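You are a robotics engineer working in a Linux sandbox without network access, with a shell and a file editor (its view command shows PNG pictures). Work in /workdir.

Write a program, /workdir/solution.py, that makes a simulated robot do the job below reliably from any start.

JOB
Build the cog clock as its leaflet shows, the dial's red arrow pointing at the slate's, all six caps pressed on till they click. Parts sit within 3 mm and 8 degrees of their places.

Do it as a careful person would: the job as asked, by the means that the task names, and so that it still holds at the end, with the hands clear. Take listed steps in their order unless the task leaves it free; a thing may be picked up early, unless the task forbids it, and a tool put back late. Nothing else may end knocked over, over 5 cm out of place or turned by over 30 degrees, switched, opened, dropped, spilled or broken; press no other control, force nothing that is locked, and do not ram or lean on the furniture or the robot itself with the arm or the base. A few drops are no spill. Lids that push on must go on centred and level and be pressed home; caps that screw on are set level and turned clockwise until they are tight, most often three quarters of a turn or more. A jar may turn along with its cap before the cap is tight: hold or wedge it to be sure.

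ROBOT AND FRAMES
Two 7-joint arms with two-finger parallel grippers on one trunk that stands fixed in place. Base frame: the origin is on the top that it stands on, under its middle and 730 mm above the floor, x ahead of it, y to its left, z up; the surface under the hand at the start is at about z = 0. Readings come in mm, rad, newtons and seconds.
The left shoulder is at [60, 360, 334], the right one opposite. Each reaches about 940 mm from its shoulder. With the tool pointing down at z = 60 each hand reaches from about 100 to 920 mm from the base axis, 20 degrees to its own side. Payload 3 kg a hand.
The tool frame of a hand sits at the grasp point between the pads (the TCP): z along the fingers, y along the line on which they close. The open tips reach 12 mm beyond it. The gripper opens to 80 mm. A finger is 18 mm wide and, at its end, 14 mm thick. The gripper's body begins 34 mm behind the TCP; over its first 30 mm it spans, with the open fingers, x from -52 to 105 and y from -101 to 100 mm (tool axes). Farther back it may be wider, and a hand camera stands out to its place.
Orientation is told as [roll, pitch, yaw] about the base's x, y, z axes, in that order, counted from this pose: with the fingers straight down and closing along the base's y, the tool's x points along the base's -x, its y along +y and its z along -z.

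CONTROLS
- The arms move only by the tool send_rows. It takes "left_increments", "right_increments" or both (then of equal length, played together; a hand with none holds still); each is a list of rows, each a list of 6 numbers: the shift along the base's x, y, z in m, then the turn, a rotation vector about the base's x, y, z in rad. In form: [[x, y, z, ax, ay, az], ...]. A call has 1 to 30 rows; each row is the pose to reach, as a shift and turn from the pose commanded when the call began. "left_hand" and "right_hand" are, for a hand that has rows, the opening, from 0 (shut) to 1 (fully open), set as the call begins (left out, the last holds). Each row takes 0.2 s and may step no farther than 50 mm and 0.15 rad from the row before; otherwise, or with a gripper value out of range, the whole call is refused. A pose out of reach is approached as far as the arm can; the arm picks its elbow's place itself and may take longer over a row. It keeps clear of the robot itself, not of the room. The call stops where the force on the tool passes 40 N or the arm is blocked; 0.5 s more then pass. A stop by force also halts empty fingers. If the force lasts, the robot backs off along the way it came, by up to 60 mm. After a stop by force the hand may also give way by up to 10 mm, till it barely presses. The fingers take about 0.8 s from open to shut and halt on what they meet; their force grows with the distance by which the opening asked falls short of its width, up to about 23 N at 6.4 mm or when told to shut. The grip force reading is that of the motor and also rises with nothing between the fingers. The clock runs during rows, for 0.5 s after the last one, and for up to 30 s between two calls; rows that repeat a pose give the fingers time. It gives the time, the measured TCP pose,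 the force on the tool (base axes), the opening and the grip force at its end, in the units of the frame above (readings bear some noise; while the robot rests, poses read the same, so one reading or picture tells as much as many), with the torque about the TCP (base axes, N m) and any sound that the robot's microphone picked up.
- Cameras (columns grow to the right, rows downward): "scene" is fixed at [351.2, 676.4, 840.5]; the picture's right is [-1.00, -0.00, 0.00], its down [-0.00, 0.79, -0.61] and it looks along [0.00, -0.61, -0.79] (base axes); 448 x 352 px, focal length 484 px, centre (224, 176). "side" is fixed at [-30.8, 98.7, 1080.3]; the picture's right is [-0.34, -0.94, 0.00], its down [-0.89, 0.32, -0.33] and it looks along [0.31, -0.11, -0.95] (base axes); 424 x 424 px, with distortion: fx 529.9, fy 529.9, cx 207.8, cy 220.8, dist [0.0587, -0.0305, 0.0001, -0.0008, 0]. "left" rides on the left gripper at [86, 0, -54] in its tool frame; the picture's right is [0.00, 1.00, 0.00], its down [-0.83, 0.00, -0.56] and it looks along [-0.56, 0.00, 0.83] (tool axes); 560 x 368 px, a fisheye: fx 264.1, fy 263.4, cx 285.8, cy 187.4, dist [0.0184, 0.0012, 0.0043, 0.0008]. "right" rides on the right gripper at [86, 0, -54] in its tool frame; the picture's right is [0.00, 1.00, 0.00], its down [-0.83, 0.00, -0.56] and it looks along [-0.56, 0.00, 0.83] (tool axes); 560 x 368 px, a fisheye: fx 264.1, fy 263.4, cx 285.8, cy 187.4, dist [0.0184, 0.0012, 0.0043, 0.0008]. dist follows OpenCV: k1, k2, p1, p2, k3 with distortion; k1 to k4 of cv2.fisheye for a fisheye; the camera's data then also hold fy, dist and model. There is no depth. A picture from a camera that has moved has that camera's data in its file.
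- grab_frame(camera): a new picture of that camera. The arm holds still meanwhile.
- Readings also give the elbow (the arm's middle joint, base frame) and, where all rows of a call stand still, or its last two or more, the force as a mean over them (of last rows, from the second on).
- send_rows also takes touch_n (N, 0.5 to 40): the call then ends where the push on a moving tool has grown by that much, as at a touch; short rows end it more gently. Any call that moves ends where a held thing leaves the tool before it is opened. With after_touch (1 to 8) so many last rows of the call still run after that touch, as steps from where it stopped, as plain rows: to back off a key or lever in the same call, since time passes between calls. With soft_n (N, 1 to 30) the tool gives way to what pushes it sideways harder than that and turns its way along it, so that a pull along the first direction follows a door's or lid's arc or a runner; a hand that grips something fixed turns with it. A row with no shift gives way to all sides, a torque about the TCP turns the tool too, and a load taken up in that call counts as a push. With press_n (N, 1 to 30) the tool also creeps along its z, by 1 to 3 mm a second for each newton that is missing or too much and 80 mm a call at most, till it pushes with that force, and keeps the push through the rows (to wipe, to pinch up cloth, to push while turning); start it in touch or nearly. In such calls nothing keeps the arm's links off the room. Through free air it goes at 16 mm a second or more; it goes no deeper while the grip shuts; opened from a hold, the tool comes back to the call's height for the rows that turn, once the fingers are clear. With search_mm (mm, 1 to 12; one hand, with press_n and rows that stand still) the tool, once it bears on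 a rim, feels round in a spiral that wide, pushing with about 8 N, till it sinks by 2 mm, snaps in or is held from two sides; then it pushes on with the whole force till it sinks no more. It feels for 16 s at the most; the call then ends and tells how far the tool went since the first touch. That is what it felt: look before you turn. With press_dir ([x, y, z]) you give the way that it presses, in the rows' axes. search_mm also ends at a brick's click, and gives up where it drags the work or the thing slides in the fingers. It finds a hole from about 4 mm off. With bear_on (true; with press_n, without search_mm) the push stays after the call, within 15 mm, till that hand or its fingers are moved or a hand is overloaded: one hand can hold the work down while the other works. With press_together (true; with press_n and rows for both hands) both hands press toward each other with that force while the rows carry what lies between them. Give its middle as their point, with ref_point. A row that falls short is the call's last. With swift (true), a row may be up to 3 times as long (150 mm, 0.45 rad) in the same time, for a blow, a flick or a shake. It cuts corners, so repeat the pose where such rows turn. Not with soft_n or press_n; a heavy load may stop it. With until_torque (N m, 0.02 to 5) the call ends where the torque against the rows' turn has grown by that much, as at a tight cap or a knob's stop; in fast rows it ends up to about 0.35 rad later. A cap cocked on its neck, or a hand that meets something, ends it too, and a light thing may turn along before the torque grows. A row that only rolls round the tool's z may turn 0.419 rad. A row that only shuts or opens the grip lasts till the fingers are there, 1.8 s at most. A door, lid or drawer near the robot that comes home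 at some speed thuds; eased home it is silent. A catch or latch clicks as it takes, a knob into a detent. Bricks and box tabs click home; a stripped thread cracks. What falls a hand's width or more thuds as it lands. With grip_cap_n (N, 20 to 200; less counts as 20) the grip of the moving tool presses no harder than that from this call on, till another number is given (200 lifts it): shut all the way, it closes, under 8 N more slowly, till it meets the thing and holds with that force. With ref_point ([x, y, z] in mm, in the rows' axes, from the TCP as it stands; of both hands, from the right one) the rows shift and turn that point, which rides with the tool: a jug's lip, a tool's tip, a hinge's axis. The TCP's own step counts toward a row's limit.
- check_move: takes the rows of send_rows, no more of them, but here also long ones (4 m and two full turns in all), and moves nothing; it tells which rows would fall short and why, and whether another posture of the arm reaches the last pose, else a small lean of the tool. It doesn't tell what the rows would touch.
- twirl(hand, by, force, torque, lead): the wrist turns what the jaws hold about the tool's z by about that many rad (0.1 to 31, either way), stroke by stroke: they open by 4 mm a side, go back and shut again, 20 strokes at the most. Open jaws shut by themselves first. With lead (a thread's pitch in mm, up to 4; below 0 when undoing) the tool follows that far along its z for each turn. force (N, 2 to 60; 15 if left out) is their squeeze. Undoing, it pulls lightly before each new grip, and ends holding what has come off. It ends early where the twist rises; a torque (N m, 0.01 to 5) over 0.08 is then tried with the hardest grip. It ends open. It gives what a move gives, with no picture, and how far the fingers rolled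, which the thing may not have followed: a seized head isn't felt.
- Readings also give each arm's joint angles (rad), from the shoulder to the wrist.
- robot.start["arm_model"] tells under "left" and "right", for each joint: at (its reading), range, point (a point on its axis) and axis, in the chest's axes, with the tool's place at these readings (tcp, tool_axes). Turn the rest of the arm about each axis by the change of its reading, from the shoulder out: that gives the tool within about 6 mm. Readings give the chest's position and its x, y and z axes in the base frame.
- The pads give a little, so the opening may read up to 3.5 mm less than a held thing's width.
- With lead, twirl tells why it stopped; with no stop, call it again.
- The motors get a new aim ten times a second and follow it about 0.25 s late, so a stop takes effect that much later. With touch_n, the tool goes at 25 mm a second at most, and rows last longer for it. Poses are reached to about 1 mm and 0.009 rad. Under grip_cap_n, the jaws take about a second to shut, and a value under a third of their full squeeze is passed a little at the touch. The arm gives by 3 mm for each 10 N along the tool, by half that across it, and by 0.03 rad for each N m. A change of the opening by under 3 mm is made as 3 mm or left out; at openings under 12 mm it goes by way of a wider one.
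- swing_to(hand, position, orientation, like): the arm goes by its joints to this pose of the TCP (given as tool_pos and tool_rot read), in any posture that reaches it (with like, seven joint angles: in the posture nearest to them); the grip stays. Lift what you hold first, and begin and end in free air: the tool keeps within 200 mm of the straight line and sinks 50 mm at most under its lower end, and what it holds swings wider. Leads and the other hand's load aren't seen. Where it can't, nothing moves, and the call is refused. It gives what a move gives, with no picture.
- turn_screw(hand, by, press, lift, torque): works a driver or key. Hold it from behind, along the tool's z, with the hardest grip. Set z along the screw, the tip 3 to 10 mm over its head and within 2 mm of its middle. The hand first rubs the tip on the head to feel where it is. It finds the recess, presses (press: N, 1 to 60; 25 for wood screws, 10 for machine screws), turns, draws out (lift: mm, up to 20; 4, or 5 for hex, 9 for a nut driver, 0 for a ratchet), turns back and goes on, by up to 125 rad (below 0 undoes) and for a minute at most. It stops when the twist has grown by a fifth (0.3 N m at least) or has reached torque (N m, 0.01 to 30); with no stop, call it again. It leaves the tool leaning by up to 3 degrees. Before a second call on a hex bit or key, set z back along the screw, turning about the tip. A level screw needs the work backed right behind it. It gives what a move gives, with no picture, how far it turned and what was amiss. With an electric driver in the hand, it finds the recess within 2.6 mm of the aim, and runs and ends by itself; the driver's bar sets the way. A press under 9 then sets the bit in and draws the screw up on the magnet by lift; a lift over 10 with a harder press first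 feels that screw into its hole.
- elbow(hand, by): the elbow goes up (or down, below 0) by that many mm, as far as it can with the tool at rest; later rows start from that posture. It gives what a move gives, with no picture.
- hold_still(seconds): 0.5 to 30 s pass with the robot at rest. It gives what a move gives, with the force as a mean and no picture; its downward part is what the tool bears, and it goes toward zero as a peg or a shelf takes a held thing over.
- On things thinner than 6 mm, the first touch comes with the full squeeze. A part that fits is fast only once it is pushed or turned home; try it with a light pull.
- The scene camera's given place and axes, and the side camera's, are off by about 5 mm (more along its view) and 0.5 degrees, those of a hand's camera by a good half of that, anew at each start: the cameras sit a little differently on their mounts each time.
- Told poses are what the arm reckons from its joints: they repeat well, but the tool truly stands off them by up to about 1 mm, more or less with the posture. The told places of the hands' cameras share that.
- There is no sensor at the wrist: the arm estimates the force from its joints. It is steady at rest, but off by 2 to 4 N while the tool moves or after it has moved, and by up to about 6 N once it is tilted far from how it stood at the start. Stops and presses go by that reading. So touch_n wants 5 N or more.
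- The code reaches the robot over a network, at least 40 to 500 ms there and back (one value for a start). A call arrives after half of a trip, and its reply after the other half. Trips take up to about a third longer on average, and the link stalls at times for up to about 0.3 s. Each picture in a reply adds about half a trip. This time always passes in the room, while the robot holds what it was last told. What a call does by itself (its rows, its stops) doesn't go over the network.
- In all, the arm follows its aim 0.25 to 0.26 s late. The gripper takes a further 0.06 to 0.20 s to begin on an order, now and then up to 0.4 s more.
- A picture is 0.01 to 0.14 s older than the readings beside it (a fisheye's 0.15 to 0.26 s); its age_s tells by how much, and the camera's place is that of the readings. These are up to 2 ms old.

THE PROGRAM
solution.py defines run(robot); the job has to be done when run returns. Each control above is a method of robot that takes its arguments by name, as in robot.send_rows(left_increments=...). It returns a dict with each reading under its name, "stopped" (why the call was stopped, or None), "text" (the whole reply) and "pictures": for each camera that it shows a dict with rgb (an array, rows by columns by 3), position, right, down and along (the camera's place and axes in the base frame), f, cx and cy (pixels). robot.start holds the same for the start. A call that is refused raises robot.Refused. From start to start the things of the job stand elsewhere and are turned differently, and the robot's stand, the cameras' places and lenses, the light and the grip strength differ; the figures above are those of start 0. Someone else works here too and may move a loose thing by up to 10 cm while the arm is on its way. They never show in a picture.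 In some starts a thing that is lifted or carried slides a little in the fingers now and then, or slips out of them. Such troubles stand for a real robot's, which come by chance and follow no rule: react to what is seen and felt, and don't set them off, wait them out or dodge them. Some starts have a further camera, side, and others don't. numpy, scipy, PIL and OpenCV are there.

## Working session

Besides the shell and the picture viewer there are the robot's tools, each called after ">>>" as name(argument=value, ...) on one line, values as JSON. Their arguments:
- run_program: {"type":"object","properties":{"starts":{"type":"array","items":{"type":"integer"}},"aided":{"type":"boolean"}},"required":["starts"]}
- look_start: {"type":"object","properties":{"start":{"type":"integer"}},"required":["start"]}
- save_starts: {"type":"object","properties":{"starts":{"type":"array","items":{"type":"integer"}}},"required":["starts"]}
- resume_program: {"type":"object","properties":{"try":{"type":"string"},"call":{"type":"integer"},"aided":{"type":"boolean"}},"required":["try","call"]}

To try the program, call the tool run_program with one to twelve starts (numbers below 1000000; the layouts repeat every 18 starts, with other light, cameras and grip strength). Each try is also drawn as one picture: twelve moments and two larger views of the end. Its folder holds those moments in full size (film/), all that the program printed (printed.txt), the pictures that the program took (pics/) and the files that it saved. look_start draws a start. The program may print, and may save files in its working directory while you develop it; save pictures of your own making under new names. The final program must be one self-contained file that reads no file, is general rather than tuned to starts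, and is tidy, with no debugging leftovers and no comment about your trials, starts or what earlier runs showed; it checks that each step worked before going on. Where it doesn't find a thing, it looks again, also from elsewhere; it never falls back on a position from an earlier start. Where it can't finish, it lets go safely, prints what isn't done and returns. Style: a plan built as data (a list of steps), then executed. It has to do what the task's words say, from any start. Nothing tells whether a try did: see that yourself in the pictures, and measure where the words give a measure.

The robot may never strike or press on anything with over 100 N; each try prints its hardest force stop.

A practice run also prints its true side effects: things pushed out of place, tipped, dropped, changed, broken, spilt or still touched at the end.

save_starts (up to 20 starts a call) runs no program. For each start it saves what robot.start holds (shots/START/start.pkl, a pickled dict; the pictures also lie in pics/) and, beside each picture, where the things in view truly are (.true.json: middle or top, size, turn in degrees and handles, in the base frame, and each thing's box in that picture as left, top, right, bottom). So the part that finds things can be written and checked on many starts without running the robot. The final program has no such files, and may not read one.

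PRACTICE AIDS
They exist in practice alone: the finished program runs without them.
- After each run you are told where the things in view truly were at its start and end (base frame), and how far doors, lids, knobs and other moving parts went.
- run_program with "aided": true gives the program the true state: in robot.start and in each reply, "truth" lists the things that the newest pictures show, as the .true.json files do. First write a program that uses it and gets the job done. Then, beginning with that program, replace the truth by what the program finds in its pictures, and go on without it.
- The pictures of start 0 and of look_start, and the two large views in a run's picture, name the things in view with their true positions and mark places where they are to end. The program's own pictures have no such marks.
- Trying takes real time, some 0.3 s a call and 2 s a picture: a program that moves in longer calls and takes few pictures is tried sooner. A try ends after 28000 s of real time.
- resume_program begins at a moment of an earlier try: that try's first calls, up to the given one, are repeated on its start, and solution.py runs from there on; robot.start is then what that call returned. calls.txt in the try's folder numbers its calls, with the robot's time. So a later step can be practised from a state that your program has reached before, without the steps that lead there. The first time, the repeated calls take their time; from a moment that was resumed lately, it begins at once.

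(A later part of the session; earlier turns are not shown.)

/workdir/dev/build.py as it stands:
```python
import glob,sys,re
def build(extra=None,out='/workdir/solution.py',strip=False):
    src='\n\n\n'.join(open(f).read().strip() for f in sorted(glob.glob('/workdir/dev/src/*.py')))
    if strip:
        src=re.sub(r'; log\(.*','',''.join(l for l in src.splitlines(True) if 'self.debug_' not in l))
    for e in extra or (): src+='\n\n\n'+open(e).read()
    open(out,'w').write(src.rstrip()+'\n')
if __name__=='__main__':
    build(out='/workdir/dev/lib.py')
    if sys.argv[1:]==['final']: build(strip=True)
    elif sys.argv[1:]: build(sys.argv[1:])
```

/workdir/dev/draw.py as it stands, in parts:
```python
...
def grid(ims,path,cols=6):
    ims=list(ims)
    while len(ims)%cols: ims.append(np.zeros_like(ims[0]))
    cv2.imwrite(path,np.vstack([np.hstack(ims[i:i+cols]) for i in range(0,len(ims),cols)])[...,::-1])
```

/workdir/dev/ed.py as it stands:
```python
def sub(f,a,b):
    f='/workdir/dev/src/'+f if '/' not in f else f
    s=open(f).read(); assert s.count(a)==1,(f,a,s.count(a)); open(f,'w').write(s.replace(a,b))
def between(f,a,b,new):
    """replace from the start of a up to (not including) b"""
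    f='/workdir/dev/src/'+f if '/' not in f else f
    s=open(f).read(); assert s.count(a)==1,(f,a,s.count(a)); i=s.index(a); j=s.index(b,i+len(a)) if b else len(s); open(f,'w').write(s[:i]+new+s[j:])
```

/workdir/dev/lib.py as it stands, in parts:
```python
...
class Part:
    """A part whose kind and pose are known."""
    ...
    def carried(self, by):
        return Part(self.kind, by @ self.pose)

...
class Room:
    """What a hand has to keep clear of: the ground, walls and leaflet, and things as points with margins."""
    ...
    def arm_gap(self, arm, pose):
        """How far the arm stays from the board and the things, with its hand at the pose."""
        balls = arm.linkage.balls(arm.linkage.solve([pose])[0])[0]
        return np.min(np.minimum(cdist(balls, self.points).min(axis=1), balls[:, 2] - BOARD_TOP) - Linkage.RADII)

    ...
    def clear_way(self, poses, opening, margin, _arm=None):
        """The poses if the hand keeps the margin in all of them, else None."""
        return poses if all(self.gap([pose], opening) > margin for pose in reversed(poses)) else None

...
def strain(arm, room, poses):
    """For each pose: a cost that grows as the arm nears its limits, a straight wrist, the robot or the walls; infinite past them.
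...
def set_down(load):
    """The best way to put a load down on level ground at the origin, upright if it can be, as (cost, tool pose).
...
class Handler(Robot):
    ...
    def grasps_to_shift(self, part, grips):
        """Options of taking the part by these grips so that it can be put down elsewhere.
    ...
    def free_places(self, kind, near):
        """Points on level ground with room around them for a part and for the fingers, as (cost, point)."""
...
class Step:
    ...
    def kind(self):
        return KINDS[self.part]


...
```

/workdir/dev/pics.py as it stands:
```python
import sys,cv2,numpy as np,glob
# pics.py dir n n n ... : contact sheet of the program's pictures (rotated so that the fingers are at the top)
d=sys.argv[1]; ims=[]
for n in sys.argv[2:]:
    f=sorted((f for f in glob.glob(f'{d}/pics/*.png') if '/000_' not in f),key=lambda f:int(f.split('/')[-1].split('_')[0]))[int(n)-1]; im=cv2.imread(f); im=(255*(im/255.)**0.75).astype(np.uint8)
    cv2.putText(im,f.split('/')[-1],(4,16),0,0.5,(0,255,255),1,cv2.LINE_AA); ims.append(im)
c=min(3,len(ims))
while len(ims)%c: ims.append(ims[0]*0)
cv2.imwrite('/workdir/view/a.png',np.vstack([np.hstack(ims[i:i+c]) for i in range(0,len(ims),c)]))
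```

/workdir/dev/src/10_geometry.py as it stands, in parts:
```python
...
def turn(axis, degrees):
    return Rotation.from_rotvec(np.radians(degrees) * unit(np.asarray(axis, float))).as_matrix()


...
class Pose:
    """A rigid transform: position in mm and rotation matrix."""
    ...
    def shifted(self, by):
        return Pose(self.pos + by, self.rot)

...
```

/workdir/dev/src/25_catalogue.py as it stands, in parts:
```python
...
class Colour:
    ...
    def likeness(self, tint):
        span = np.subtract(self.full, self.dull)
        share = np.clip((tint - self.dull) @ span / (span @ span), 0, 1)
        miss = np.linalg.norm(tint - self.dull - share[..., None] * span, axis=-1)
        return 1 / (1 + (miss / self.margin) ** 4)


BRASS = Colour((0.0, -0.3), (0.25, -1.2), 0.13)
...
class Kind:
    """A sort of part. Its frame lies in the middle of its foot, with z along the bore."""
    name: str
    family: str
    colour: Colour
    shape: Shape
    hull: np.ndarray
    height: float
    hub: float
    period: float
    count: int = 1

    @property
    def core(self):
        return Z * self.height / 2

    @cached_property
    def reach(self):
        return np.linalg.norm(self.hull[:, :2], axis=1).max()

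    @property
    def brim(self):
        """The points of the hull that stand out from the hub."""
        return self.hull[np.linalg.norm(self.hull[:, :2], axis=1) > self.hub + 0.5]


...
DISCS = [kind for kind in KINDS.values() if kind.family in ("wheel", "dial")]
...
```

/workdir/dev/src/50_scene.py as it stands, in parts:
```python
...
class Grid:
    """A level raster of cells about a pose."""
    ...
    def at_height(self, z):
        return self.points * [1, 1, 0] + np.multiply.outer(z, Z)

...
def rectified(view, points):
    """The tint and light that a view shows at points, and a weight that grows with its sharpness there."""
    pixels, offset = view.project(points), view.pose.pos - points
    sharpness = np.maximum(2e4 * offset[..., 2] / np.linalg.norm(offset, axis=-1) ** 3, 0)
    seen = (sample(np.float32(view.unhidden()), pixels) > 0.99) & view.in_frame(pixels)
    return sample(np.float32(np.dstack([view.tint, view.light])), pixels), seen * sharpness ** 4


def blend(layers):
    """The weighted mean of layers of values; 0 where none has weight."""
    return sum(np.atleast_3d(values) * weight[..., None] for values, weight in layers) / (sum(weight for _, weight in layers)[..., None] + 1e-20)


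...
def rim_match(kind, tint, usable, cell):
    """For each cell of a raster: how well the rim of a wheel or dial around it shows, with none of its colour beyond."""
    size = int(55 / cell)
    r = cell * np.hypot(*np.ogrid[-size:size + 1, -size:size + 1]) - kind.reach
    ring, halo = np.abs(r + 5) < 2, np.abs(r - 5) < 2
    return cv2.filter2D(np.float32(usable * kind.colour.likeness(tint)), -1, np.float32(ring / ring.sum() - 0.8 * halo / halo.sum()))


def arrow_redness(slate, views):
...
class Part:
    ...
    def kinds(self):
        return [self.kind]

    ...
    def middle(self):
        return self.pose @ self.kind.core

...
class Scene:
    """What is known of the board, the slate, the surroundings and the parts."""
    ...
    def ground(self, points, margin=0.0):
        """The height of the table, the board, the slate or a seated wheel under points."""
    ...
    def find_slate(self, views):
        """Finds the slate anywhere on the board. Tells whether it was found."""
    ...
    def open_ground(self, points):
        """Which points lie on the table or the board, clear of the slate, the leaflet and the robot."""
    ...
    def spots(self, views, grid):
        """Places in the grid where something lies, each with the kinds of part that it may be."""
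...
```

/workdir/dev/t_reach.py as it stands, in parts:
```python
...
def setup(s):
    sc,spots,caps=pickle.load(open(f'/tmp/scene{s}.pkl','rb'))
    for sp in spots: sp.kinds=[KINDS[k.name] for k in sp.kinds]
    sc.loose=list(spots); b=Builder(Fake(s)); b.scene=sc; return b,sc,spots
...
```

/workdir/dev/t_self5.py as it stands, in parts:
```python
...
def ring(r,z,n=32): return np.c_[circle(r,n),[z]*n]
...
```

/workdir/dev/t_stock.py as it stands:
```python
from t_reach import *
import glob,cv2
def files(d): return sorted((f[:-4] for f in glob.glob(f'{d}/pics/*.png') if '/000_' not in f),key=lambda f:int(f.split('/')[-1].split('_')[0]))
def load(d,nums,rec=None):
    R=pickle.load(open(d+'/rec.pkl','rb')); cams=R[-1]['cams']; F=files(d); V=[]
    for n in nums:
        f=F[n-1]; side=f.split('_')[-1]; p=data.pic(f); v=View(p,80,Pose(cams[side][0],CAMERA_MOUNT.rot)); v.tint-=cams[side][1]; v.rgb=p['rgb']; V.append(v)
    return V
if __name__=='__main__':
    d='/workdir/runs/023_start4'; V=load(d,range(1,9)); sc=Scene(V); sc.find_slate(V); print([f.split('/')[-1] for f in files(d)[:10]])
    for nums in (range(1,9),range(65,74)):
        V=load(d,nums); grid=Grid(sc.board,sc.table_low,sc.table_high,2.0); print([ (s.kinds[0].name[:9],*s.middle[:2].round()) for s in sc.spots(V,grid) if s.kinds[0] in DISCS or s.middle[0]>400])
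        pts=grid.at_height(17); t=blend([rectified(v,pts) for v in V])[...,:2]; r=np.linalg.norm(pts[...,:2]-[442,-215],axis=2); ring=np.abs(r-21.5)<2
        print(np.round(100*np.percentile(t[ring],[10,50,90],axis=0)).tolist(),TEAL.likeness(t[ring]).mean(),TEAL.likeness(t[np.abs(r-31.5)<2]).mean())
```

```bash
cd /workdir && python dev/pics.py runs/034_start16 19 20 21 22 23 24 25 26 27 && cat dev/src/30_vision.py | head -150
```

```text
# ---------------------------------------------------------------- pictures

CAMERA_MOUNT = Pose([86, 0, -54], np.c_[Y, [-0.8268, 0, -0.5625], [-0.5625, 0, 0.8268]])
PAD_CORNERS = np.array([[10.7, 8.2, 6.85], [10.1, 8.4, -6.95], [-5.6, 6.95, -7.65]])


def mirrored_boxes(low, high, opening):
    """A box on one finger, given from the pad's face outward, and its twin on the other finger."""
    low, high = np.add(low, Y * opening / 2), np.add(high, Y * opening / 2)
    return [(low, high), (np.array([low[0], -high[1], low[2]]), np.array([high[0], -low[1], high[2]]))]


def finger_boxes(opening):
    pieces = [([-9, 0, -6], [9, 14, 12]), ([-9, 5, -14], [9, 21, -6]), ([-10, 9, -22], [10, 26, -14]), ([-10.5, 3, -34], [10.5, 26.5, -22])]
    return [box for low, high in pieces for box in mirrored_boxes(low, high, opening)]


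BODY_BOXES = [(np.array(low), np.array(high)) for low, high in [
    ([-19, -101, -46], [19, 101, -34]), ([-32, -104, -105], [32, 104, -46]), ([-52, -23, -88], [-28, 23, -45]),
    ([20, -15, -105], [105, 15, -61]), ([78, -15, -82], [97, 15, -50]), ([-46, -46, -210], [46, 46, -105])]]


def sample(image, pixels, kind=cv2.INTER_LINEAR):
    pixels = np.ascontiguousarray(pixels, np.float32)
    grid = pixels if pixels.ndim == 3 else pixels[:, None]
    values = cv2.remap(image, grid, None, kind, borderMode=cv2.BORDER_REPLICATE)
    return values if pixels.ndim == 3 else values[:, 0]


class View:
    """A picture from a hand's fisheye camera.

    The mount is the camera's true place on the tool. Colours are kept as tint (log of red and of blue over
    green), which shadows hardly change, and as light (log of brightness).
    """

    def __init__(self, picture, opening, mount=CAMERA_MOUNT):
        axes = np.array([picture["right"], picture["down"], picture["along"]], float).T
        self.tool = Pose(picture["position"], Rotation.from_matrix(axes).as_matrix()) @ CAMERA_MOUNT.inv
        self.pose = self.tool @ mount
        self.opening, self.mask = opening, None
        self.focal = np.array([picture["f"], picture["fy"]])
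        self.centre = np.array([picture["cx"], picture["cy"]])
        self.lens = np.r_[picture["dist"][::-1], 1]
        rgb = np.asarray(picture["rgb"], np.float32)
        self.size = np.array(rgb.shape[1::-1])
        logs = np.log(cv2.GaussianBlur(rgb, (0, 0), 0.7) + 4)
        self.tint = np.dstack([logs[..., 0] - logs[..., 1], logs[..., 2] - logs[..., 1]])
        self.light = logs.mean(axis=2)
        self.slopes = self.colour_slopes(rgb)
        self.blockers = [(Solid.box(*box), self.tool) for box in finger_boxes(opening) + BODY_BOXES[:1]]

    @staticmethod
    def colour_slopes(rgb):
        """Gradients of brightness and of two colour contrasts, relative to the brightness around."""
        around = cv2.GaussianBlur(rgb, (0, 0), 6.0) + 14
        smooth = cv2.GaussianBlur(rgb, (0, 0), 0.6)
        mix = np.array([[1 / 3, 1 / 3, 1 / 3], [2, -2, 0], [0, -1.4, 1.4]], np.float32)
        return [(cv2.Scharr(smooth, -1, dx, 1 - dx, scale=1 / 32) / around) @ mix.T for dx in (1, 0)]

    def project(self, points):
        q = (np.asarray(points, float) - self.pose.pos) @ self.pose.rot
        r = np.hypot(q[..., 0], q[..., 1]) + 1e-9
        theta = np.arctan2(r, q[..., 2])
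        return self.centre + self.focal * q[..., :2] * (theta * np.polyval(self.lens, theta ** 2) / r)[..., None]

    def rays(self, pixels):
        xy = (np.asarray(pixels, float) - self.centre) / self.focal
        bent = np.linalg.norm(xy, axis=-1) + 1e-9
        theta = bent
        for _ in range(6):
            theta = bent / np.polyval(self.lens, theta ** 2)
        return np.concatenate([xy * (np.sin(theta) / bent)[..., None], np.cos(theta)[..., None]], -1) @ self.pose.rot.T

    def on_level(self, pixels, z):
        """Where the rays of these pixels meet the level plane at height z."""
        rays = self.rays(pixels)
        return self.pose.pos + rays * ((z - self.pose.pos[2]) / np.minimum(rays[..., 2], -1e-3))[..., None]

    @property
    def pixels(self):
        return np.dstack(np.meshgrid(np.arange(self.size[0]), np.arange(self.size[1])))

    def scale(self, point):
        """Pixels to the millimetre at a point."""
        return self.focal[0] / np.linalg.norm(point - self.pose.pos)

    def unhidden(self):
        """The pixels that show the top and not the robot."""
        if self.mask is None:
            coarse = self.pixels[2::4, 2::4]
            seen = self.sees(self.on_level(coarse.reshape(-1, 2), 2), ROBOT_BLOCKERS).reshape(coarse.shape[:2])
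            self.mask = cv2.resize(cv2.erode(np.uint8(seen), np.ones((3, 3))), self.size) > 0
        return self.mask

    def board_tint(self):
        """The tints seen where the middle of the work lies; most of these are the board's."""
        ground = self.on_level(self.pixels[::4, ::4], BOARD_TOP)
        return self.tint[::4, ::4][self.unhidden()[::4, ::4] & (np.abs(ground[..., 0] - 340) < 170) & (np.abs(ground[..., 1]) < 380)]

    def in_frame(self, pixels, border=4):
        inside = np.all((pixels > border) & (pixels < self.size - 1 - border), axis=-1)
        return inside & (np.linalg.norm((pixels - self.centre) / self.focal, axis=-1) < 1.02)

    def sees(self, points, blockers=()):
        seen = self.in_frame(self.project(points))
        for solid, pose in [*self.blockers, *blockers]:
            back = pose.inv
            seen[seen] = ~solid.hides(back @ points[seen], back @ self.pose.pos)
        return seen


# ---------------------------------------------------------------- fitting a shape to pictures


class Trace:
    """The edges of a shape at a pose that one view should show."""

    STEP = 0.5

    def __init__(self, shape, pose, view, blockers, colour=None):
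        eye = pose.inv @ view.pose.pos
        to_eye = unit(eye - shape.points)
        facing_a, facing_b = (shape.face_a * to_eye).sum(1), (shape.face_b * to_eye).sum(1)
        paint = shape.style >= Shape.PAINT
        outline = ((facing_a > 0) != (facing_b > 0)) & ~paint
        crease = (shape.style == Shape.CREASE) & (np.minimum(facing_a, facing_b) > 0.1)
        keep = np.flatnonzero(outline | crease | (paint & (facing_a > 0.2)))
        for solid in shape.solids:
            keep = keep[~solid.hides(shape.points[keep], eye)]
        keep = keep[view.sees(pose @ shape.points[keep], blockers)]
        self.view, self.colour, self.count = view, colour, len(keep)
        self.style, self.outline, self.paint = shape.style[keep], outline[keep], paint[keep]
        self.firm = self.outline | self.paint
        across = unit(np.cross(to_eye[keep], shape.along[keep]))
        outward = shape.face_b[keep] + shape.face_a[keep] * ~self.paint[:, None]
        self.across = (across * np.where((across * outward).sum(1) < 0, -1, 1)[:, None]) @ pose.rot.T
        self.points = pose @ shape.points[keep]
        self.pixels = view.project(self.points)
        normal = view.project(self.points + self.across) - self.pixels
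        self.scale, self.normal = np.linalg.norm(normal, axis=1), unit(normal)[:, None]
        self.length = np.linalg.norm(view.project(self.points + shape.along[keep] @ pose.rot.T) - self.pixels, axis=1)

    def evidence(self, shifts, kind=cv2.INTER_CUBIC):
        """For each piece of edge and each shift in pixels: the strength of a like edge there, and the belief in it."""
        places, normal = self.pixels[:, None] + shifts, self.normal
        gx, gy = (sample(slope, places, kind) for slope in self.view.slopes)
        over, beside = gx * normal[..., :1] + gy * normal[..., 1:], gy * normal[..., :1] - gx * normal[..., 1:]
        strength = np.maximum(np.linalg.norm(over, axis=2) - 0.6 * np.linalg.norm(beside, axis=2), 0)
        strength[self.paint[:, None] & (over[..., 0] > 0)] = 0
```

View /workdir/view/a.png

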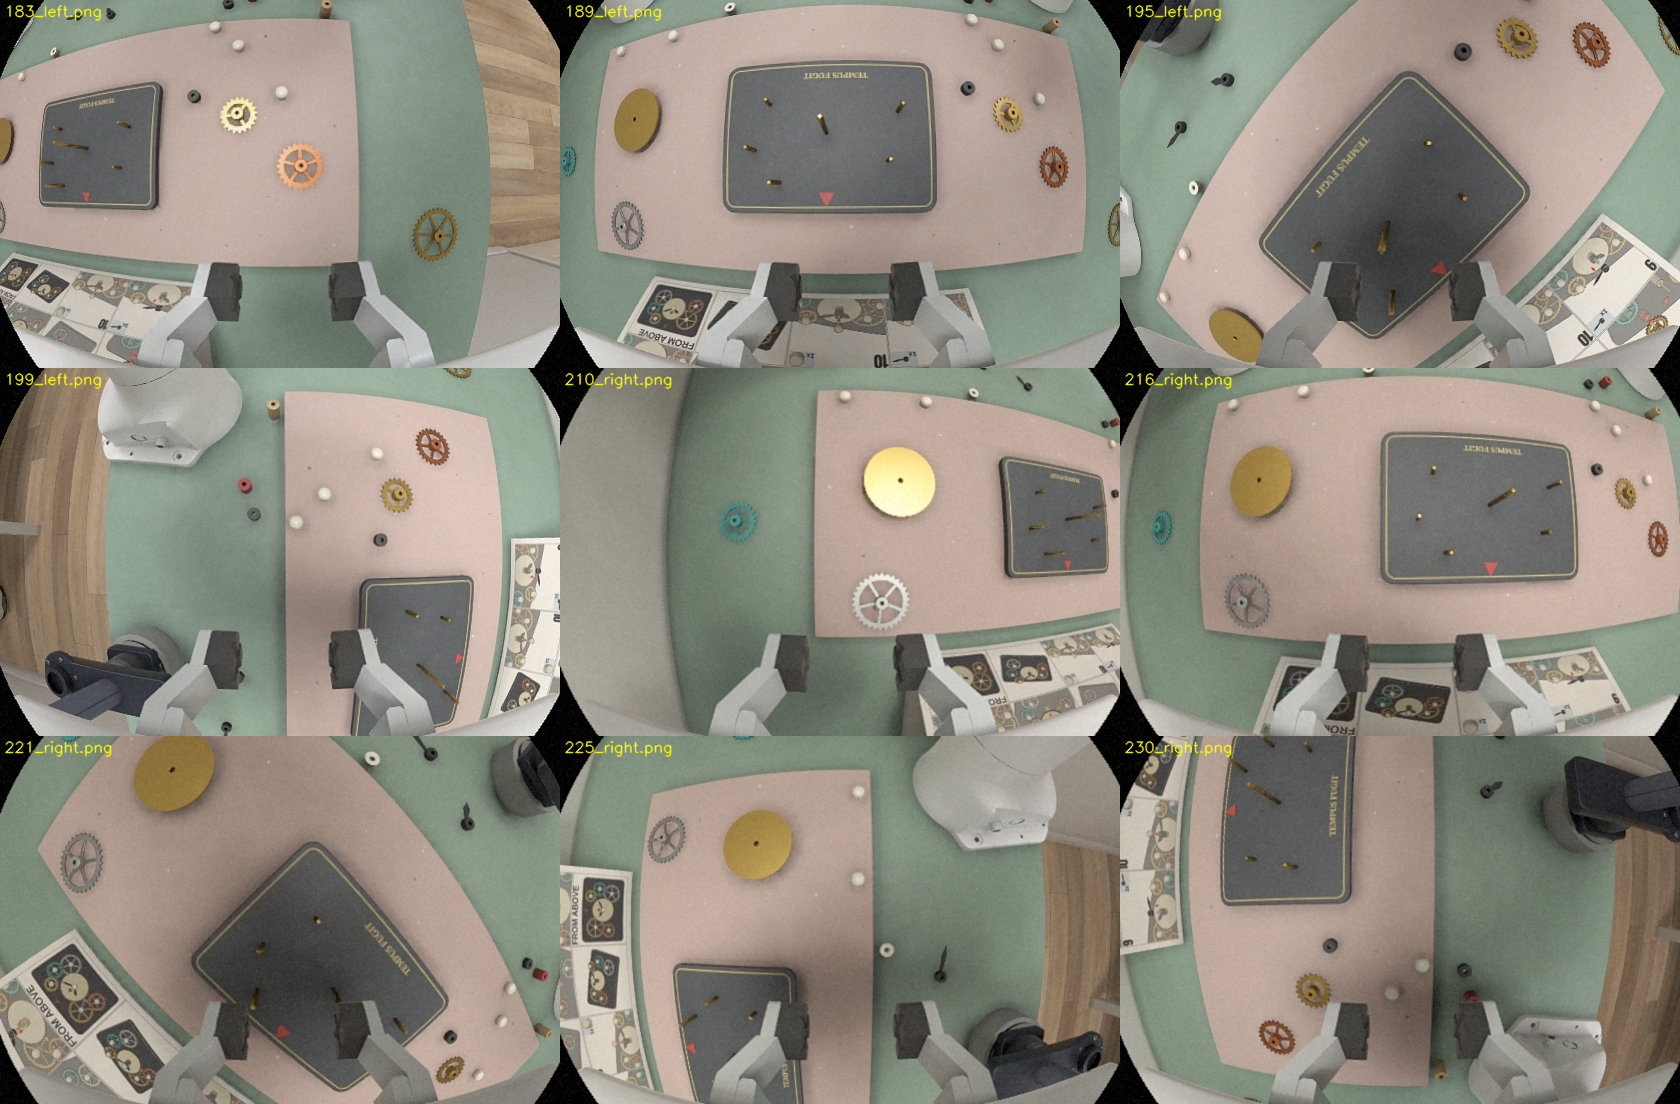

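```bash
cd /workdir && cat > /tmp/e.py <<'EOF'
from ed import *
sub('50_scene.py','''    ring, halo = np.abs(r + 5) < 2, np.abs(r - 5) < 2
    return cv2.filter2D(np.float32(usable * kind.colour.likeness(tint)), -1, np.float32(ring / ring.sum() - 0.8 * halo / halo.sum()))
''','''    ring, halo = np.abs(r + 5) < 2, np.abs(r - 5) < 2
    kernel = np.float32(ring / ring.sum() - 0.8 * halo / halo.sum())
    return np.max([cv2.filter2D(np.float32(usable * colour.likeness(tint)), -1, kernel) for colour in kind.faces], axis=0)
''')
sub('25_catalogue.py','''    @cached_property
    def reach(self):''','''    @property
    def faces(self):
        """The colours that it may show from above; the dial has a brass back."""
        return [self.colour] + [BRASS] * (self.family == "dial")

    @cached_property
    def reach(self):''')
EOF
PYTHONPATH=/workdir/dev python /tmp/e.py && python dev/build.py dev/dbg.py && cd dev && cat > t_dial.py <<'EOF'
from t_stock import *
for d in ('034_start16','034_start14'):
    d='/workdir/runs/'+d; V=load(d,range(1,10)); sc=Scene(V); sc.find_slate(V)
    for nums in (range(1,10),range(19,28)):
        V=load(d,nums); grid=Grid(sc.board,sc.table_low,sc.table_high,2.0)
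        pts=grid.at_height(sc.ground(grid.points)+5); tint=blend([rectified(v,pts) for v in V])[...,:2]; free=sc.open_ground(pts)
        print({k.name[:9]:round(float(rim_match(k,tint,free,2.0).max()),2) for k in DISCS})
        print([ (s.kinds[0].name[:9],*s.middle[:2].round().tolist()) for s in sc.spots(V,grid) if s.kinds[0] in DISCS])
EOF
timeout 300 python t_dial.py; cat ../runs/034_start16/log.txt | cut -c1-220 | head -60
```

```text
{'big steel': 0.89, 'big brass': 0.94, 'teal whee': 0.99, 'copper wh': 0.6, 'small bra': 0.97, 'dial': 0.77}
[('teal whee', 436.0, -180.0), ('small bra', 333.0, 222.0), ('big brass', 525.0, 315.0), ('big steel', 475.0, -292.0), ('dial', 329.0, -336.0), ('copper wh', 395.0, 298.0)]
{'big steel': 0.89, 'big brass': 0.87, 'teal whee': 0.95, 'copper wh': 0.68, 'small bra': 0.97, 'dial': 0.92}
[('small bra', 333.0, 222.0), ('teal whee', 375.0, -476.0), ('dial', 329.0, -270.0), ('big steel', 475.0, -292.0), ('big brass', 486.0, 486.0), ('copper wh', 395.0, 298.0)]
{'big steel': 0.81, 'big brass': 0.97, 'teal whee': 0.99, 'copper wh': 0.77, 'small bra': 0.9, 'dial': 0.89}
[('teal whee', 434.0, -223.0), ('big brass', 330.0, 142.0), ('small bra', 502.0, -13.0), ('dial', 337.0, -342.0), ('big steel', 491.0, -385.0), ('copper wh', 472.0, 159.0)]
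{'big steel': 0.87, 'big brass': 0.97, 'teal whee': 0.99, 'copper wh': 0.79, 'small bra': 0.98, 'dial': 0.8}
[('teal whee', 434.0, -223.0), ('small bra', 457.0, -499.0), ('big brass', 330.0, 142.0), ('big steel', 250.0, -258.0), ('dial', 332.0, -286.0), ('copper wh', 476.0, 161.0)]
 stock 36 18 slate [365.9, -1.6, 24.0] -89.8
 examine 45 p11 [328.9, -336.1, 17.0] 10 -> ('dial', [328.4, -333.3, 18.0], 'e[0.4, -1.3, 0.0] tilt 0/0 ey 0.5') 1s
 take 57 dial 72 ('right', 15.2, 'hub', [8.4, 0.0, 12.0], 'tilt', 34, 'yaw', 145, 'j', [0.1, 0.0, 2.8]) p12 sh0.61 d[-1.0, 0.3] 2s
  # 65 send_rows {} [330.1, -302.3, 86.7] F [-0.7, -2.1, 2.4] w 35.1 the arm was blocked (hand on something outside) 
 aside 65 [333.1, -254.2, 47.8] tilt 122
 examine 84 p14 [524.9, 314.5, 5.0] 10 -> ('big brass wheel', [526.2, 314.1, 16.6], 'e[1.2, -0.9, -0.4] tilt 17/17 ey 0.2') 3s
 take 96 big brass wheel 72 ('left', 15.2, 'hub', [7.8, 0.0, 11.6], 'tilt', 36, 'yaw', -48, 'j', [0.4, 0.1, 2.4]) p15 sh0.56 d[-0.6, -0.3] 2s
TROUBLE flip there is no place to put the big brass wheel down
 aside 102 [490.2, 486.1, 11.5] tilt 9
 examine 122 p17 [436.4, -179.8, 17.0] 10 -> ('teal wheel', [437.0, -180.5, 18.0], 'e[0.0, -1.5, 0.0] tilt 0/0 ey 0.3') 2s
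 take 134 teal wheel 67 ('right', 14.8, 'hub', [7.8, -0.0, 13.2], 'tilt', 34, 'yaw', 87, 'j', [0.3, 0.1, 2.6]) p18 sh0.57 d[-0.7, 0.0] 2s
TROUBLE flip there is no place to put the teal wheel down
 aside 142 [373.7, -473.1, 6.3] tilt 0
 stock 197 19 slate [366.0, -1.5, 24.0] -89.7
[('big brass wheel', [488.4, 486.4, 5.0]), ('small brass wheel', [333.2, 221.9, 17.0]), ('teal wheel', [375.3, -476.0, 5.0]), ('big steel wheel', [474.7, -291.7, 17.0]), ('copper wheel', [394.9, 298.1, 17.0])]
[('big brass wheel', [489.0, 489.0, 6.0], 0), ('copper wheel', [397.0, 298.0, 18.0], 0), ('big steel wheel', [475.0, -289.0, 18.0], 0), ('teal wheel', [373.0, -473.0, 6.0], 0), ('small brass wheel', [333.0, 223.0, 18.0],
STEP 197 dial
 stock 252 19 slate [365.8, -1.4, 24.0] -89.8
 stock 306 20 slate [366.0, -1.5, 24.0] -89.7
 examine 332 p47 [202.5, 186.5, 17.0] 10 -> ('cap', [204.0, 184.4, 18.0], 'e[1.1, -1.6, 0.0] tilt 0/0 ey 0.0') 2s
 examine 356 p49 [237.4, 220.6, 17.0] 10 -> ('cap', [237.9, 218.1, 18.0], 'e[1.0, -1.9, 0.0] tilt 0/0 ey 0.0') 2s
 examine 375 p51 [152.6, 197.5, 5.0] 10 -> ('short spacer', [152.5, 196.2, 5.0], 'e[0.6, -1.8, 0.0] tilt 0/0 ey 0.0') 4s
 examine 385 p53 [333.2, 221.9, 17.0] 10 -> ('small brass wheel', [333.4, 221.6, 18.0], 'e[0.5, -1.4, 0.0] tilt 0/0 ey 0.6') 2s
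 examine 395 p55 [305.7, 274.9, 17.0] 10 -> ('cap', [307.7, 274.6, 18.0], 'tilt 0') 2s
 examine 405 p57 [394.9, 294.1, 17.0] 10 -> ('copper wheel', [397.6, 296.6, 18.0], 'e[0.6, -1.4, 0.0] tilt 0/0 ey 0.3') 2s
  MOVED 412 middle spacer [141.0, 233.0, 10.0] [64.0, 190.0, 10.0] hand passed at 56.8
 examine 419 p59 [140.0, 233.4, 5.0] 10 -> None 2s
 examine 429 p61 [306.0, 163.5, 17.0] 10 -> ('short spacer', [307.0, 163.7, 17.0], 'e[1.0, -1.3, 0.0] tilt 0/0 ey 0.0') 3s
 examine 448 p63 [126.4, -18.7, 5.0] 10 -> ('hour hand', [127.2, -16.4, 4.5], 'e[0.6, -2.1, -0.5] tilt 0/0 ey 0.1') 3s
 examine 467 p65 [170.6, -140.0, 5.0] 10 -> ('cap', [174.1, -139.4, 6.0], 'e[1.2, -1.4, 0.0] tilt 180/180 ey 0.0') 2s
 examine 491 p67 [208.8, -221.9, 17.0] 10 -> ('cap', [208.8, -222.5, 18.0], 'tilt 0') 2s
 examine 506 p69 [488.4, 486.4, 5.0] 10 -> ('big brass wheel', [489.7, 487.5, 6.0], 'e[0.7, -1.5, 0.0] tilt 0/0 ey 0.8') 3s
 examine 521 p71 [104.5, -105.4, 5.0] 10 -> ('minute hand', [103.4, -103.7, 4.5], 'e[1.2, -2.2, -0.5] tilt 0/0 ey 0.7') 3s
 examine 540 p73 [174.0, 342.6, 5.0] 10 -> ('tall spacer', [176.8, 335.3, 15.0], 'e[0.9, -1.7, 0.0] tilt 0/0 ey 0.0') 2s
 examine 559 p75 [205.5, -334.7, 17.0] 10 -> ('cap', [206.4, -333.5, 18.0], 'tilt 0') 2s
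 examine 573 p77 [474.7, -291.7, 17.0] 10 -> ('big steel wheel', [475.1, -290.4, 18.0], 'e[0.1, -1.4, 0.0] tilt 0/0 ey 0.3') 2s
 examine 583 p79 [373.3, -476.0, 5.0] 10 -> ('teal wheel', [373.8, -474.7, 6.0], 'e[0.8, -1.7, -0.0] tilt 0/0 ey 0.1') 2s
 examine 593 p81 [365.7, -292.0, 17.0] 10 -> None 1s
 examine 603 p83 [288.6, -253.5, 17.0] 10 -> None 1s
 examine 613 p85 [341.7, -310.9, 17.0] 10 -> None 1s
 examine 627 p87 [408.3, -79.3, 30.0] 42 -> None 3s
 examine 641 p89 [324.3, -79.7, 30.0] 42 -> None 4s
 examine 655 p91 [408.0, -1.3, 30.0] 42 -> None 4s
 examine 665 p93 [324.0, -1.7, 30.0] 42 -> None 4s
 examine 679 p95 [407.6, 76.7, 30.0] 42 -> None 4s
 examine 689 p97 [323.6, 76.3, 30.0] 42 -> None 4s
STUCK no dial is to be found
STEP 689 big brass wheel
STEP 689 teal wheel
END 696 p97 t 821 cpu 104
```

```bash
cd /workdir && cat dev/t_flip.py dev/t_reach.py | cut -c1-260; cat runs/034_start14/log.txt | cut -c1-200 | grep -v examine | head -40; sed -n 1,199p dev/src/40_linkage.py
```

```text
from t_stock import *
def one(a):
    V=data.balanced(a) if isinstance(a,int) else load(a,range(1,10)); s=a if isinstance(a,int) else int(a.split('start')[1])%18
    sc=Scene(V); ok=sc.find_slate(V); T=data.truth(s); t=[t for t in T if 'slate' in t['name']][0]
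    grid=Grid(sc.board,sc.table_low,sc.table_high,2.0); sp=[p for p in sc.spots(V,grid) if p.kinds[0] in DISCS]
    bad=[p.kinds[0].name for p in sp if not any(p.kinds[0].name in u['name'] and np.linalg.norm(p.middle[:2]-u['centre'][:2])<10 for u in T)]
    return f"{s} {ok} dy{wrap(sc.slate.yaw-t['yaw']):.1f} red {arrow_redness(sc.slate,V):.2f}/{arrow_redness(sc.slate.turned(turn(Z,180)),V):.2f} n{len(sp)} {bad or ''}"
if __name__=='__main__':
    from multiprocessing import Pool
    print(' | '.join(Pool(2).imap(one,list(range(18))+['/workdir/runs/023_start9','/workdir/runs/023_start4'])))
import sys,os; os.environ['OMP_NUM_THREADS']=os.environ['OPENBLAS_NUM_THREADS']='1'; sys.path.insert(0,'/workdir/dev')
from lib import *; import lib,data,pickle,time
np.set_printoptions(precision=0,suppress=True,linewidth=200,legacy='1.25')
class Fake:
    class Refused(Exception): pass
    def __init__(s,n): s.start=pickle.load(open(f'/workdir/shots/{n}/start.pkl','rb'))
def setup(s):
    sc,spots,caps=pickle.load(open(f'/tmp/scene{s}.pkl','rb'))
    for sp in spots: sp.kinds=[KINDS[k.name] for k in sp.kinds]
    sc.loose=list(spots); b=Builder(Fake(s)); b.scene=sc; return b,sc,spots
def one(s):
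    b,sc,spots=setup(s); out=[]
    for sp in spots:
        if sp.middle[0]>160 and not (sp.middle[0]<190 and abs(sp.middle[1])>290): continue
        k=sp.kinds[0]; g=sc.ground(sp.middle[None])[0]
        part=Part(k,Pose([*sp.middle[:2],g])); sc.loose=[t for t in spots if t is not sp]+[part]
        room=Room(sc); opts=list(b.grasps_to_shift(part)); res=[]; best=[]
        for arm in b.arms:
            ends=[o[1] for o in opts]
            q,slack=arm.linkage.solve(ends); bg=body_gaps(arm,ends,q); bg[slack<0.02]=-99
            order=np.argsort(-bg); good=[]
            for i in order[:40]:
                if bg[i]>-30 and opts[i][2](arm): good.append(i)
                if len(good)>=8: break
            best.append(bg[good[0]] if good else -99); res.append(f"{arm.side[0]}: "+(f"{bg[good[0]]:.0f}..{bg[good[-1]]:.0f} n{len(good)} tilt{180-ends[good[0]].tilt:.0f} sl{slack[good[0]]:.2f}" if good else '-'))
        if max(best)<12: out.append(f"{s} {k.name} {sp.middle} w{sp.weight:.1f} "+' | '.join(res))
    return '\n'.join(out)
if __name__=='__main__':
    from multiprocessing import Pool
    for text in Pool(2).imap(one,[int(a) for a in sys.argv[1:]] or range(18)):
        if text: print(text)
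 stock 36 20 slate [365.6, -49.2, 24.0] -89.8
 take 61 small brass wheel 64 ('right', 14.8, 'hub', [7.8, -0.0, 11.7], 'tilt', 30, 'yaw', 28, 'j', [0.6, -0.2, 2.4]) p12 sh0.57 d[0.4, -0.3] 1s
TROUBLE flip there is no place to put the small brass wheel down
  # 68 send_rows {'touch_n': 7} [453.0, -501.0, 19.9] F [-0.3, -1.1, 1.3] w 14.8 touch 
 aside 70 [454.0, -501.0, 6.1] tilt 0
 take 97 big steel wheel 72 ('right', 14.8, 'hub', [8.1, 0.0, 11.4], 'tilt', 34, 'yaw', 62, 'j', [0.3, 0.1, 2.5]) p15 sh0.41 d[-0.7, -0.2] 1s
 aside 105 [452.2, -321.5, 39.9] tilt 121
 take 132 dial 72 ('right', 14.8, 'hub', [8.3, -0.0, 11.4], 'tilt', 34, 'yaw', 150, 'j', [0.2, 0.0, 2.7]) p18 sh0.67 d[-0.9, -0.2] 3s
 aside 140 [332.5, -302.0, 47.8] tilt 122
 stock 195 20 slate [365.5, -49.3, 24.0] -89.9
[('teal wheel', [434.4, -223.4, 17.0]), ('small brass wheel', [456.9, -499.4, 5.0]), ('big brass wheel', [329.6, 142.4, 17.0]), ('big steel wheel', [250.4, -257.8, 17.0]), ('copper wheel', [475.5, 160
[('big brass wheel', [329.0, 142.0, 18.0], 0), ('copper wheel', [475.0, 158.0, 18.0], 0), ('big steel wheel', [248.0, -256.0, 18.0], 180), ('teal wheel', [433.0, -224.0, 18.0], 0), ('small brass wheel
STEP 195 small brass wheel
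STEP 209 big steel wheel
 take 235 big steel wheel 69 ('right', 67.2, 'hub', [2.7, 0.0, 12.4], 'tilt', 34, 'yaw', 180, 'j', [0.1, 0.0, 2.9]) p32 sh0.39 d[-0.6, -0.1] 0s
 aside 243 [352.9, -561.2, 34.2] tilt 68
STEP 253 dial
 stock 308 23 slate [365.5, -49.2, 24.0] -89.9
 stock 363 22 slate [365.5, -49.2, 24.0] -89.9
  MOVED 447 copper wheel [475.0, 158.0, 18.0] [478.0, 239.0, 18.0] hand passed at 62.8
STUCK no dial is to be found
END 748 p106 t 942 cpu 115
# ---------------------------------------------------------------- the arms

SIDES = {"left": 1, "right": -1}
CLICK = "snap"
SHUT = 5.0


class Linkage:
    """The joints of one arm. Methods take a stack of postures, one row of seven angles each."""

    REST = np.array([0, 0.2, 0, 2.3, 0, 0.65, 0])
    RADII = np.array([58, 58, 62, 50, 58, 52, 58, 50])
    ELBOW_REACH = 400.0

    def __init__(self, model, chest):
        self.zero, self.limits = np.array(model["at"]), np.array(model["range"])
        self.points, self.axes = chest @ model["point"], unit(np.array(model["axis"])) @ chest.rot.T
        self.tool = chest @ Pose(model["tcp"], Rotation.from_matrix(np.array(model["tool_axes"]).T).as_matrix())

    def chain(self, postures):
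        """The joints' points and axes, and the tool's position and rotation."""
        rot, shift = np.tile(np.eye(3), (len(postures), 1, 1)), np.zeros((len(postures), 3))
        points, axes = [], []
        for point, axis, change in zip(self.points, self.axes, (postures - self.zero).T):
            points.append(rot @ point + shift)
            axes.append(rot @ axis)
            rot = rot @ Rotation.from_rotvec(np.outer(change, axis)).as_matrix()
            shift = points[-1] - rot @ point
        return np.stack(points, 1), np.stack(axes, 1), rot @ self.tool.pos + shift, rot @ self.tool.rot

    def poses(self, postures):
        return [Pose(*pair) for pair in zip(*self.chain(postures)[2:])]

    def nearer(self, postures, pos, rot, bias):
        """The postures after a step toward the tool's aims, as near to the bias as it can be, and how far off they were."""
        points, axes, tip, now = self.chain(postures)
        error = np.c_[(pos - tip) / 300, Rotation.from_matrix(rot @ now.transpose(0, 2, 1)).as_rotvec()]
        slope = np.concatenate([np.cross(axes, tip[:, None] - points) / 300, axes], 2)
        inverse = slope @ np.linalg.inv(slope.transpose(0, 2, 1) @ slope + 2e-3 * np.eye(6))
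        step = bias + np.einsum("nij,nj->ni", inverse, error - np.einsum("nij,ni->nj", slope, bias))
        return np.clip(postures + np.clip(step, -0.4, 0.4), *self.limits.T), np.linalg.norm(error, axis=1)

    def solve(self, poses):
        """Elbow-up postures for the tool poses, and how far each stays from the joints' limits (below 0: out of reach)."""
        pos, rot = np.array([p.pos for p in poses]), np.array([p.rot for p in poses])
        wrist = pos - 207 * rot[:, :, 2] - self.points[0]
        postures = np.tile(self.REST, (len(poses), 1))
        postures[:, 0] = np.sign(self.axes[0, 2]) * np.arctan2(wrist[:, 1], wrist[:, 0])
        _, axes, _, now = self.chain(postures)
        twist = (Rotation.from_matrix(rot @ now.transpose(0, 2, 1)).as_rotvec() * axes[:, 6]).sum(1)
        middle = self.limits[6].mean()
        postures[:, 6] = middle + wrap(twist - middle, 2 * np.pi)
        for round_ in range(25):
            postures, error = self.nearer(postures, pos, rot, -0.3 * postures * [0, 0, round_ < 18, 0, 0, 0, 0])
        return postures, np.where(error < 0.005, self.slack(postures), -1)

    def track(self, posture, poses):
        """The postures passed as the arm follows rows from a posture: it turns its joints as little as it can."""
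        postures = [posture[None]]
        for pose in poses:
            halfway, _ = self.nearer(postures[-1], pose.pos, pose.rot, 0 * postures[0])
            postures.append(self.nearer(halfway, pose.pos, pose.rot, 0 * postures[0])[0])
        return np.vstack(postures)

    def slack(self, postures):
        return np.minimum(postures - self.limits[:, 0], self.limits[:, 1] - postures).min(axis=1)

    def balls(self, postures):
        """The centres of balls of RADII that cover the arm from the elbow to the hand."""
        points, axes, tip, rot = self.chain(postures)
        elbow, wrist, hinge, aside, ahead = points[:, 3], points[:, 5], axes[:, 3], axes[:, 5], rot[:, :, 2]
        forearm = axes[:, 4] * ((elbow - wrist) * axes[:, 4]).sum(axis=1, keepdims=True)
        return np.stack([elbow - 55 * hinge, elbow + 55 * hinge, wrist + 0.68 * forearm, wrist + 0.33 * forearm + 60 * aside,
                         wrist, wrist + 80 * aside, tip - 235 * ahead, tip - 150 * ahead], 1)


def in_steps(start, poses, shift, degrees):
    """The way from the start through the poses, in steps no longer than given."""
    steps = []
    for before, pose in zip([start, *poses], poses):
        count = int(max(np.divide(before.gap(pose), (shift, degrees))) + 0.999)
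        steps += [before.toward(pose, (i + 1) / count) for i in range(count)]
    return steps


class Arm:
    """One arm with its hand and camera.

    The aim is the pose last commanded, the load is in the tool's frame, and the retreat is the way out of a tight place.
    """

    def __init__(self, robot, side):
        self.robot, self.side, start = robot, side, robot.start
        self.linkage = Linkage(start["arm_model"][side], Pose(start["chest position"], np.transpose(start["chest axes"])))
        self.load, self.retreat, self.sounds = None, [], ""
        self.mount, self.board_tint = None, np.zeros(2, np.float32)
        self.note(start)

    def note(self, reply):
        lean = Rotation.from_euler("xyz", reply[self.side + "_tool_rot"]).as_matrix()
        self.aim = self.pose = Pose(reply[self.side + "_tool_pos"], lean @ TOOL_DOWN)
        self.posture, self.opening = np.array(reply[self.side + "_joint angles"]), reply[self.side + "_gripper_width"]
        self.sounds += reply.get("text", "").partition("heard")[2].partition("\n")[0]
        if self.load and self.opening < SHUT:
            part, self.load = self.load.carried(self.pose), None
            raise Slip(part)

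    def rows(self, poses):
        rows, before = [], np.zeros(3)
        for pose in poses:
            spin = rotvec(pose.rot @ self.aim.rot.T)
            before = min(spin, spin - 2 * np.pi * unit(spin), key=lambda choice: np.linalg.norm(choice - before))
            rows.append(np.r_[(pose.pos - self.aim.pos) / 1000, before].tolist())
        return {self.side + "_increments": rows}

    def reaches(self, poses):
        """The robot's own word on whether the arm can pass through the poses."""
        picks = np.unique(np.linspace(0, len(poses) - 1, 30).round().astype(int))
        try:
            return "fall short" not in self.robot.check_move(**self.rows([poses[i] for i in picks]))["text"]
        except self.robot.Refused:
            return False

    def send(self, poses, **options):
        """Sends one call of rows. Tells whether the hand got to the last pose."""
        try:
            reply = self.robot.send_rows(**self.rows(poses), **options)
        except self.robot.Refused as refusal:
            raise Trouble(f"a move of the {self.side} arm was refused: {refusal}") from None
        self.note(reply)
        if not reply["stopped"] and self.pose.near(poses[-1], 2.5, 1.5):
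            self.aim = poses[-1].toward(self.pose, 0.5)
        return not reply["stopped"] and self.pose.near(poses[-1], 6, 3)

    def move(self, poses, stride=40.0, **options):
        """Moves through the poses. Tells whether the way was free."""
        for _ in range(20):
            steps = in_steps(self.aim, poses, stride, 7.5) + poses[-1:]
            if not self.send(steps[:30], **options):
                return False
            if not (poses := steps[30:]):
                return True
        return False

    def follow(self, *ways):
        for way in ways:
            if not all(self.aim.near(pose, 1, 0.5) for pose in way) and not self.move(way):
                raise Trouble(f"the {self.side} arm was stopped on its way")

    def settle(self, pose):
        """Goes to the pose, and makes up for what the joints fall short by."""
        self.move([pose], stride=10)
        for _ in range(2):
            if np.linalg.norm((self.pose.pos - pose.pos)[:2]) > 0.25:
                self.aim = self.pose
                self.send([pose] * 2)

    def sink(self, height, force, stride):
        """Lowers the hand to the height, or till it meets the force. Returns how far above that height it ends."""
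        self.move([Pose([*self.aim.pos[:2], height], self.aim.rot)], stride, touch_n=force)
        return self.pose.pos[2] - height

    def lift(self, height):
        """Raises the hand to the height, or as near to it as the joints go freely."""
        way = in_steps(self.aim, [Pose([*self.aim.pos[:2], height], self.aim.rot)], 3, 90)
        if free := list(compress(way, np.cumprod(self.linkage.slack(self.linkage.track(self.posture, way)[1:]) > 0.01))):
            self.move(free[-1:], stride=12)

    def swing_to(self, pose, like=None, tries=1):
        """Goes by the joints, through free air, to the pose: elbow up, or like a given posture. Tells whether the robot would.

        Its search for a way round its own body does not succeed every time.
        """
        lean = Rotation.from_matrix(pose.rot @ TOOL_DOWN).as_euler("xyz")
        like = self.linkage.solve([pose])[0][0] if like is None else like
        for _ in range(tries):
            with suppress(self.robot.Refused):
                reply = self.robot.swing_to(hand=self.side, position=pose.pos.tolist(), orientation=lean.tolist(), like=like.tolist())
                self.note(reply)
                if reply["stopped"]:
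                    raise Trouble(f"the {self.side} arm was stopped on its way")
                return True
        return False

    def grip(self, opening):
        self.send([self.aim] * 3, **{self.side + "_hand": opening / 80})

    def let_go(self, opening):
        self.load = None
        self.grip(opening)

    def look(self):
        picture = self.robot.grab_frame(camera=self.side)["pictures"][self.side]
        self.mount = self.mount or find_mount(picture, self.opening)
        view = View(picture, self.opening, self.mount)
        view.tint -= self.board_tint
        return view
```

```bash
cd /workdir/dev && ls /tmp/scene*.pkl | wc -l && cat > t_right.py <<'EOF'
from t_reach import *
def one(s):
    b,sc,spots=setup(s); out=[]
    for kind in DISCS:
        sp=[t for t in spots if t.kinds[0] is kind][0]; g=sc.ground(sp.middle[None])[0]
        part=Part(kind,Pose([*sp.middle[:2],g+12],turn(X,180))); sc.loose=[t for t in spots if t is not sp]+[part]
        room=Room(sc); opts=list(b.grasps_to_shift(part,rim_holds)); res=[]
        for arm in b.arms:
            if not opts: continue
            cost=strain(arm,room,[o[1] for o in opts])+[o[0] for o in opts]
            got=next(((cost[i],w) for i in np.argsort(cost) if np.isfinite(cost[i]) and (w:=opts[i][2](arm))),None)
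            if not got: res.append(arm.side[0]+':-'); continue
            load=part.carried(got[1][-1].inv); sc.loose.remove(part); room2=Room(sc); _,tool=set_down(load)
            ends=[Pose(p,turn(Z,yaw))@tool for (c,p),yaw in product(b.free_places(kind,part.middle),range(0,360,30))]
            st=strain(arm,room2,ends); ok=[e for e,c in zip(ends,st) if np.isfinite(c)]
            gaps=[room2.arm_gap(arm,e) for e in ok]; ok2=[e for e,gp in zip(ok,gaps) if gp>8 and room2.clear_way([e.shifted(25*Z),e],round(min(2*kind.reach+20,80)),1)]
            res.append(f"{arm.side[0]}: c{got[0]:.0f} pitch{180-tool.tilt:.0f} drop{(tool@load.hull)[:,2].min():.0f} n{len(ok)}/{len(ok2)} g{max(gaps,default=0):.0f}"); sc.loose.append(part)
        out.append(f"{s} {kind.name[:9]} "+' | '.join(res))
    return '\n'.join(out)
if __name__=='__main__':
    from multiprocessing import Pool
    for text in Pool(2).imap(one,[int(a) for a in sys.argv[1:]]): print(text)
EOF
timeout 500 python t_right.py 7 14 16 3
```

```text
18
7 big steel l: c21 pitch82 drop13 n7/0 g9 | r: c112 pitch0 drop0 n178/178 g114
7 big brass l: c4 pitch78 drop6 n270/202 g12 | r: c5 pitch78 drop6 n10/0 g12
7 teal whee l: c4 pitch78 drop16 n14/3 g24 | r: c4 pitch78 drop16 n150/49 g24
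7 copper wh l: c21 pitch82 drop20 n265/0 g15 | r: c22 pitch82 drop20 n15/0 g5
7 small bra l: c4 pitch78 drop20 n288/194 g24 | r: c4 pitch78 drop20 n16/0 g24
7 dial l: c4 pitch78 drop0 n143/142 g42 | r: c4 pitch78 drop0 n61/61 g42
14 big steel l: c4 pitch78 drop9 n2/0 g21 | r: c4 pitch78 drop9 n91/49 g24
14 big brass l: c4 pitch78 drop6 n285/201 g24 | r: c4 pitch78 drop6 n43/13 g24
14 teal whee l: c9 pitch82 drop21 n8/2 g18 | r: c4 pitch78 drop16 n128/36 g24
14 copper wh l: c27 pitch82 drop20 n245/20 g18 | r: c18 pitch82 drop20 n35/5 g17
14 small bra l: c34 pitch82 drop24 n184/1 g18 | r: c27 pitch82 drop24 n48/0 g16
14 dial l: c4 pitch78 drop0 n77/77 g42 | r: c4 pitch78 drop0 n136/126 g54
16 big steel l: c6 pitch78 drop9 n6/0 g12 | r: c4 pitch78 drop9 n104/43 g12
16 big brass l:- | r:-
16 teal whee l: c15 pitch78 drop16 n14/2 g24 | r: c12 pitch82 drop21 n139/5 g18
16 copper wh l: c4 pitch78 drop16 n288/229 g24 | r: c4 pitch78 drop15 n13/3 g24
16 small bra l: c4 pitch78 drop20 n292/249 g24 | r: c4 pitch78 drop20 n10/0 g15
16 dial l: c4 pitch78 drop0 n32/31 g44 | r: c4 pitch78 drop0 n148/142 g54
3 big steel l: c1 pitch78 drop9 n5/0 g19 | r: c0 pitch78 drop9 n111/44 g24
3 big brass l: c4 pitch78 drop6 n267/207 g24 | r: c4 pitch78 drop6 n11/0 g24
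3 teal whee l: c4 pitch78 drop16 n19/7 g24 | r: c4 pitch78 drop16 n174/61 g24
3 copper wh l: c4 pitch78 drop15 n291/214 g24 | r: c4 pitch78 drop15 n14/1 g22
3 small bra l: c4 pitch78 drop20 n279/184 g24 | r: c4 pitch78 drop20 n18/3 g24
3 dial l: c4 pitch78 drop0 n59/58 g42 | r: c4 pitch78 drop0 n115/113 g54
```

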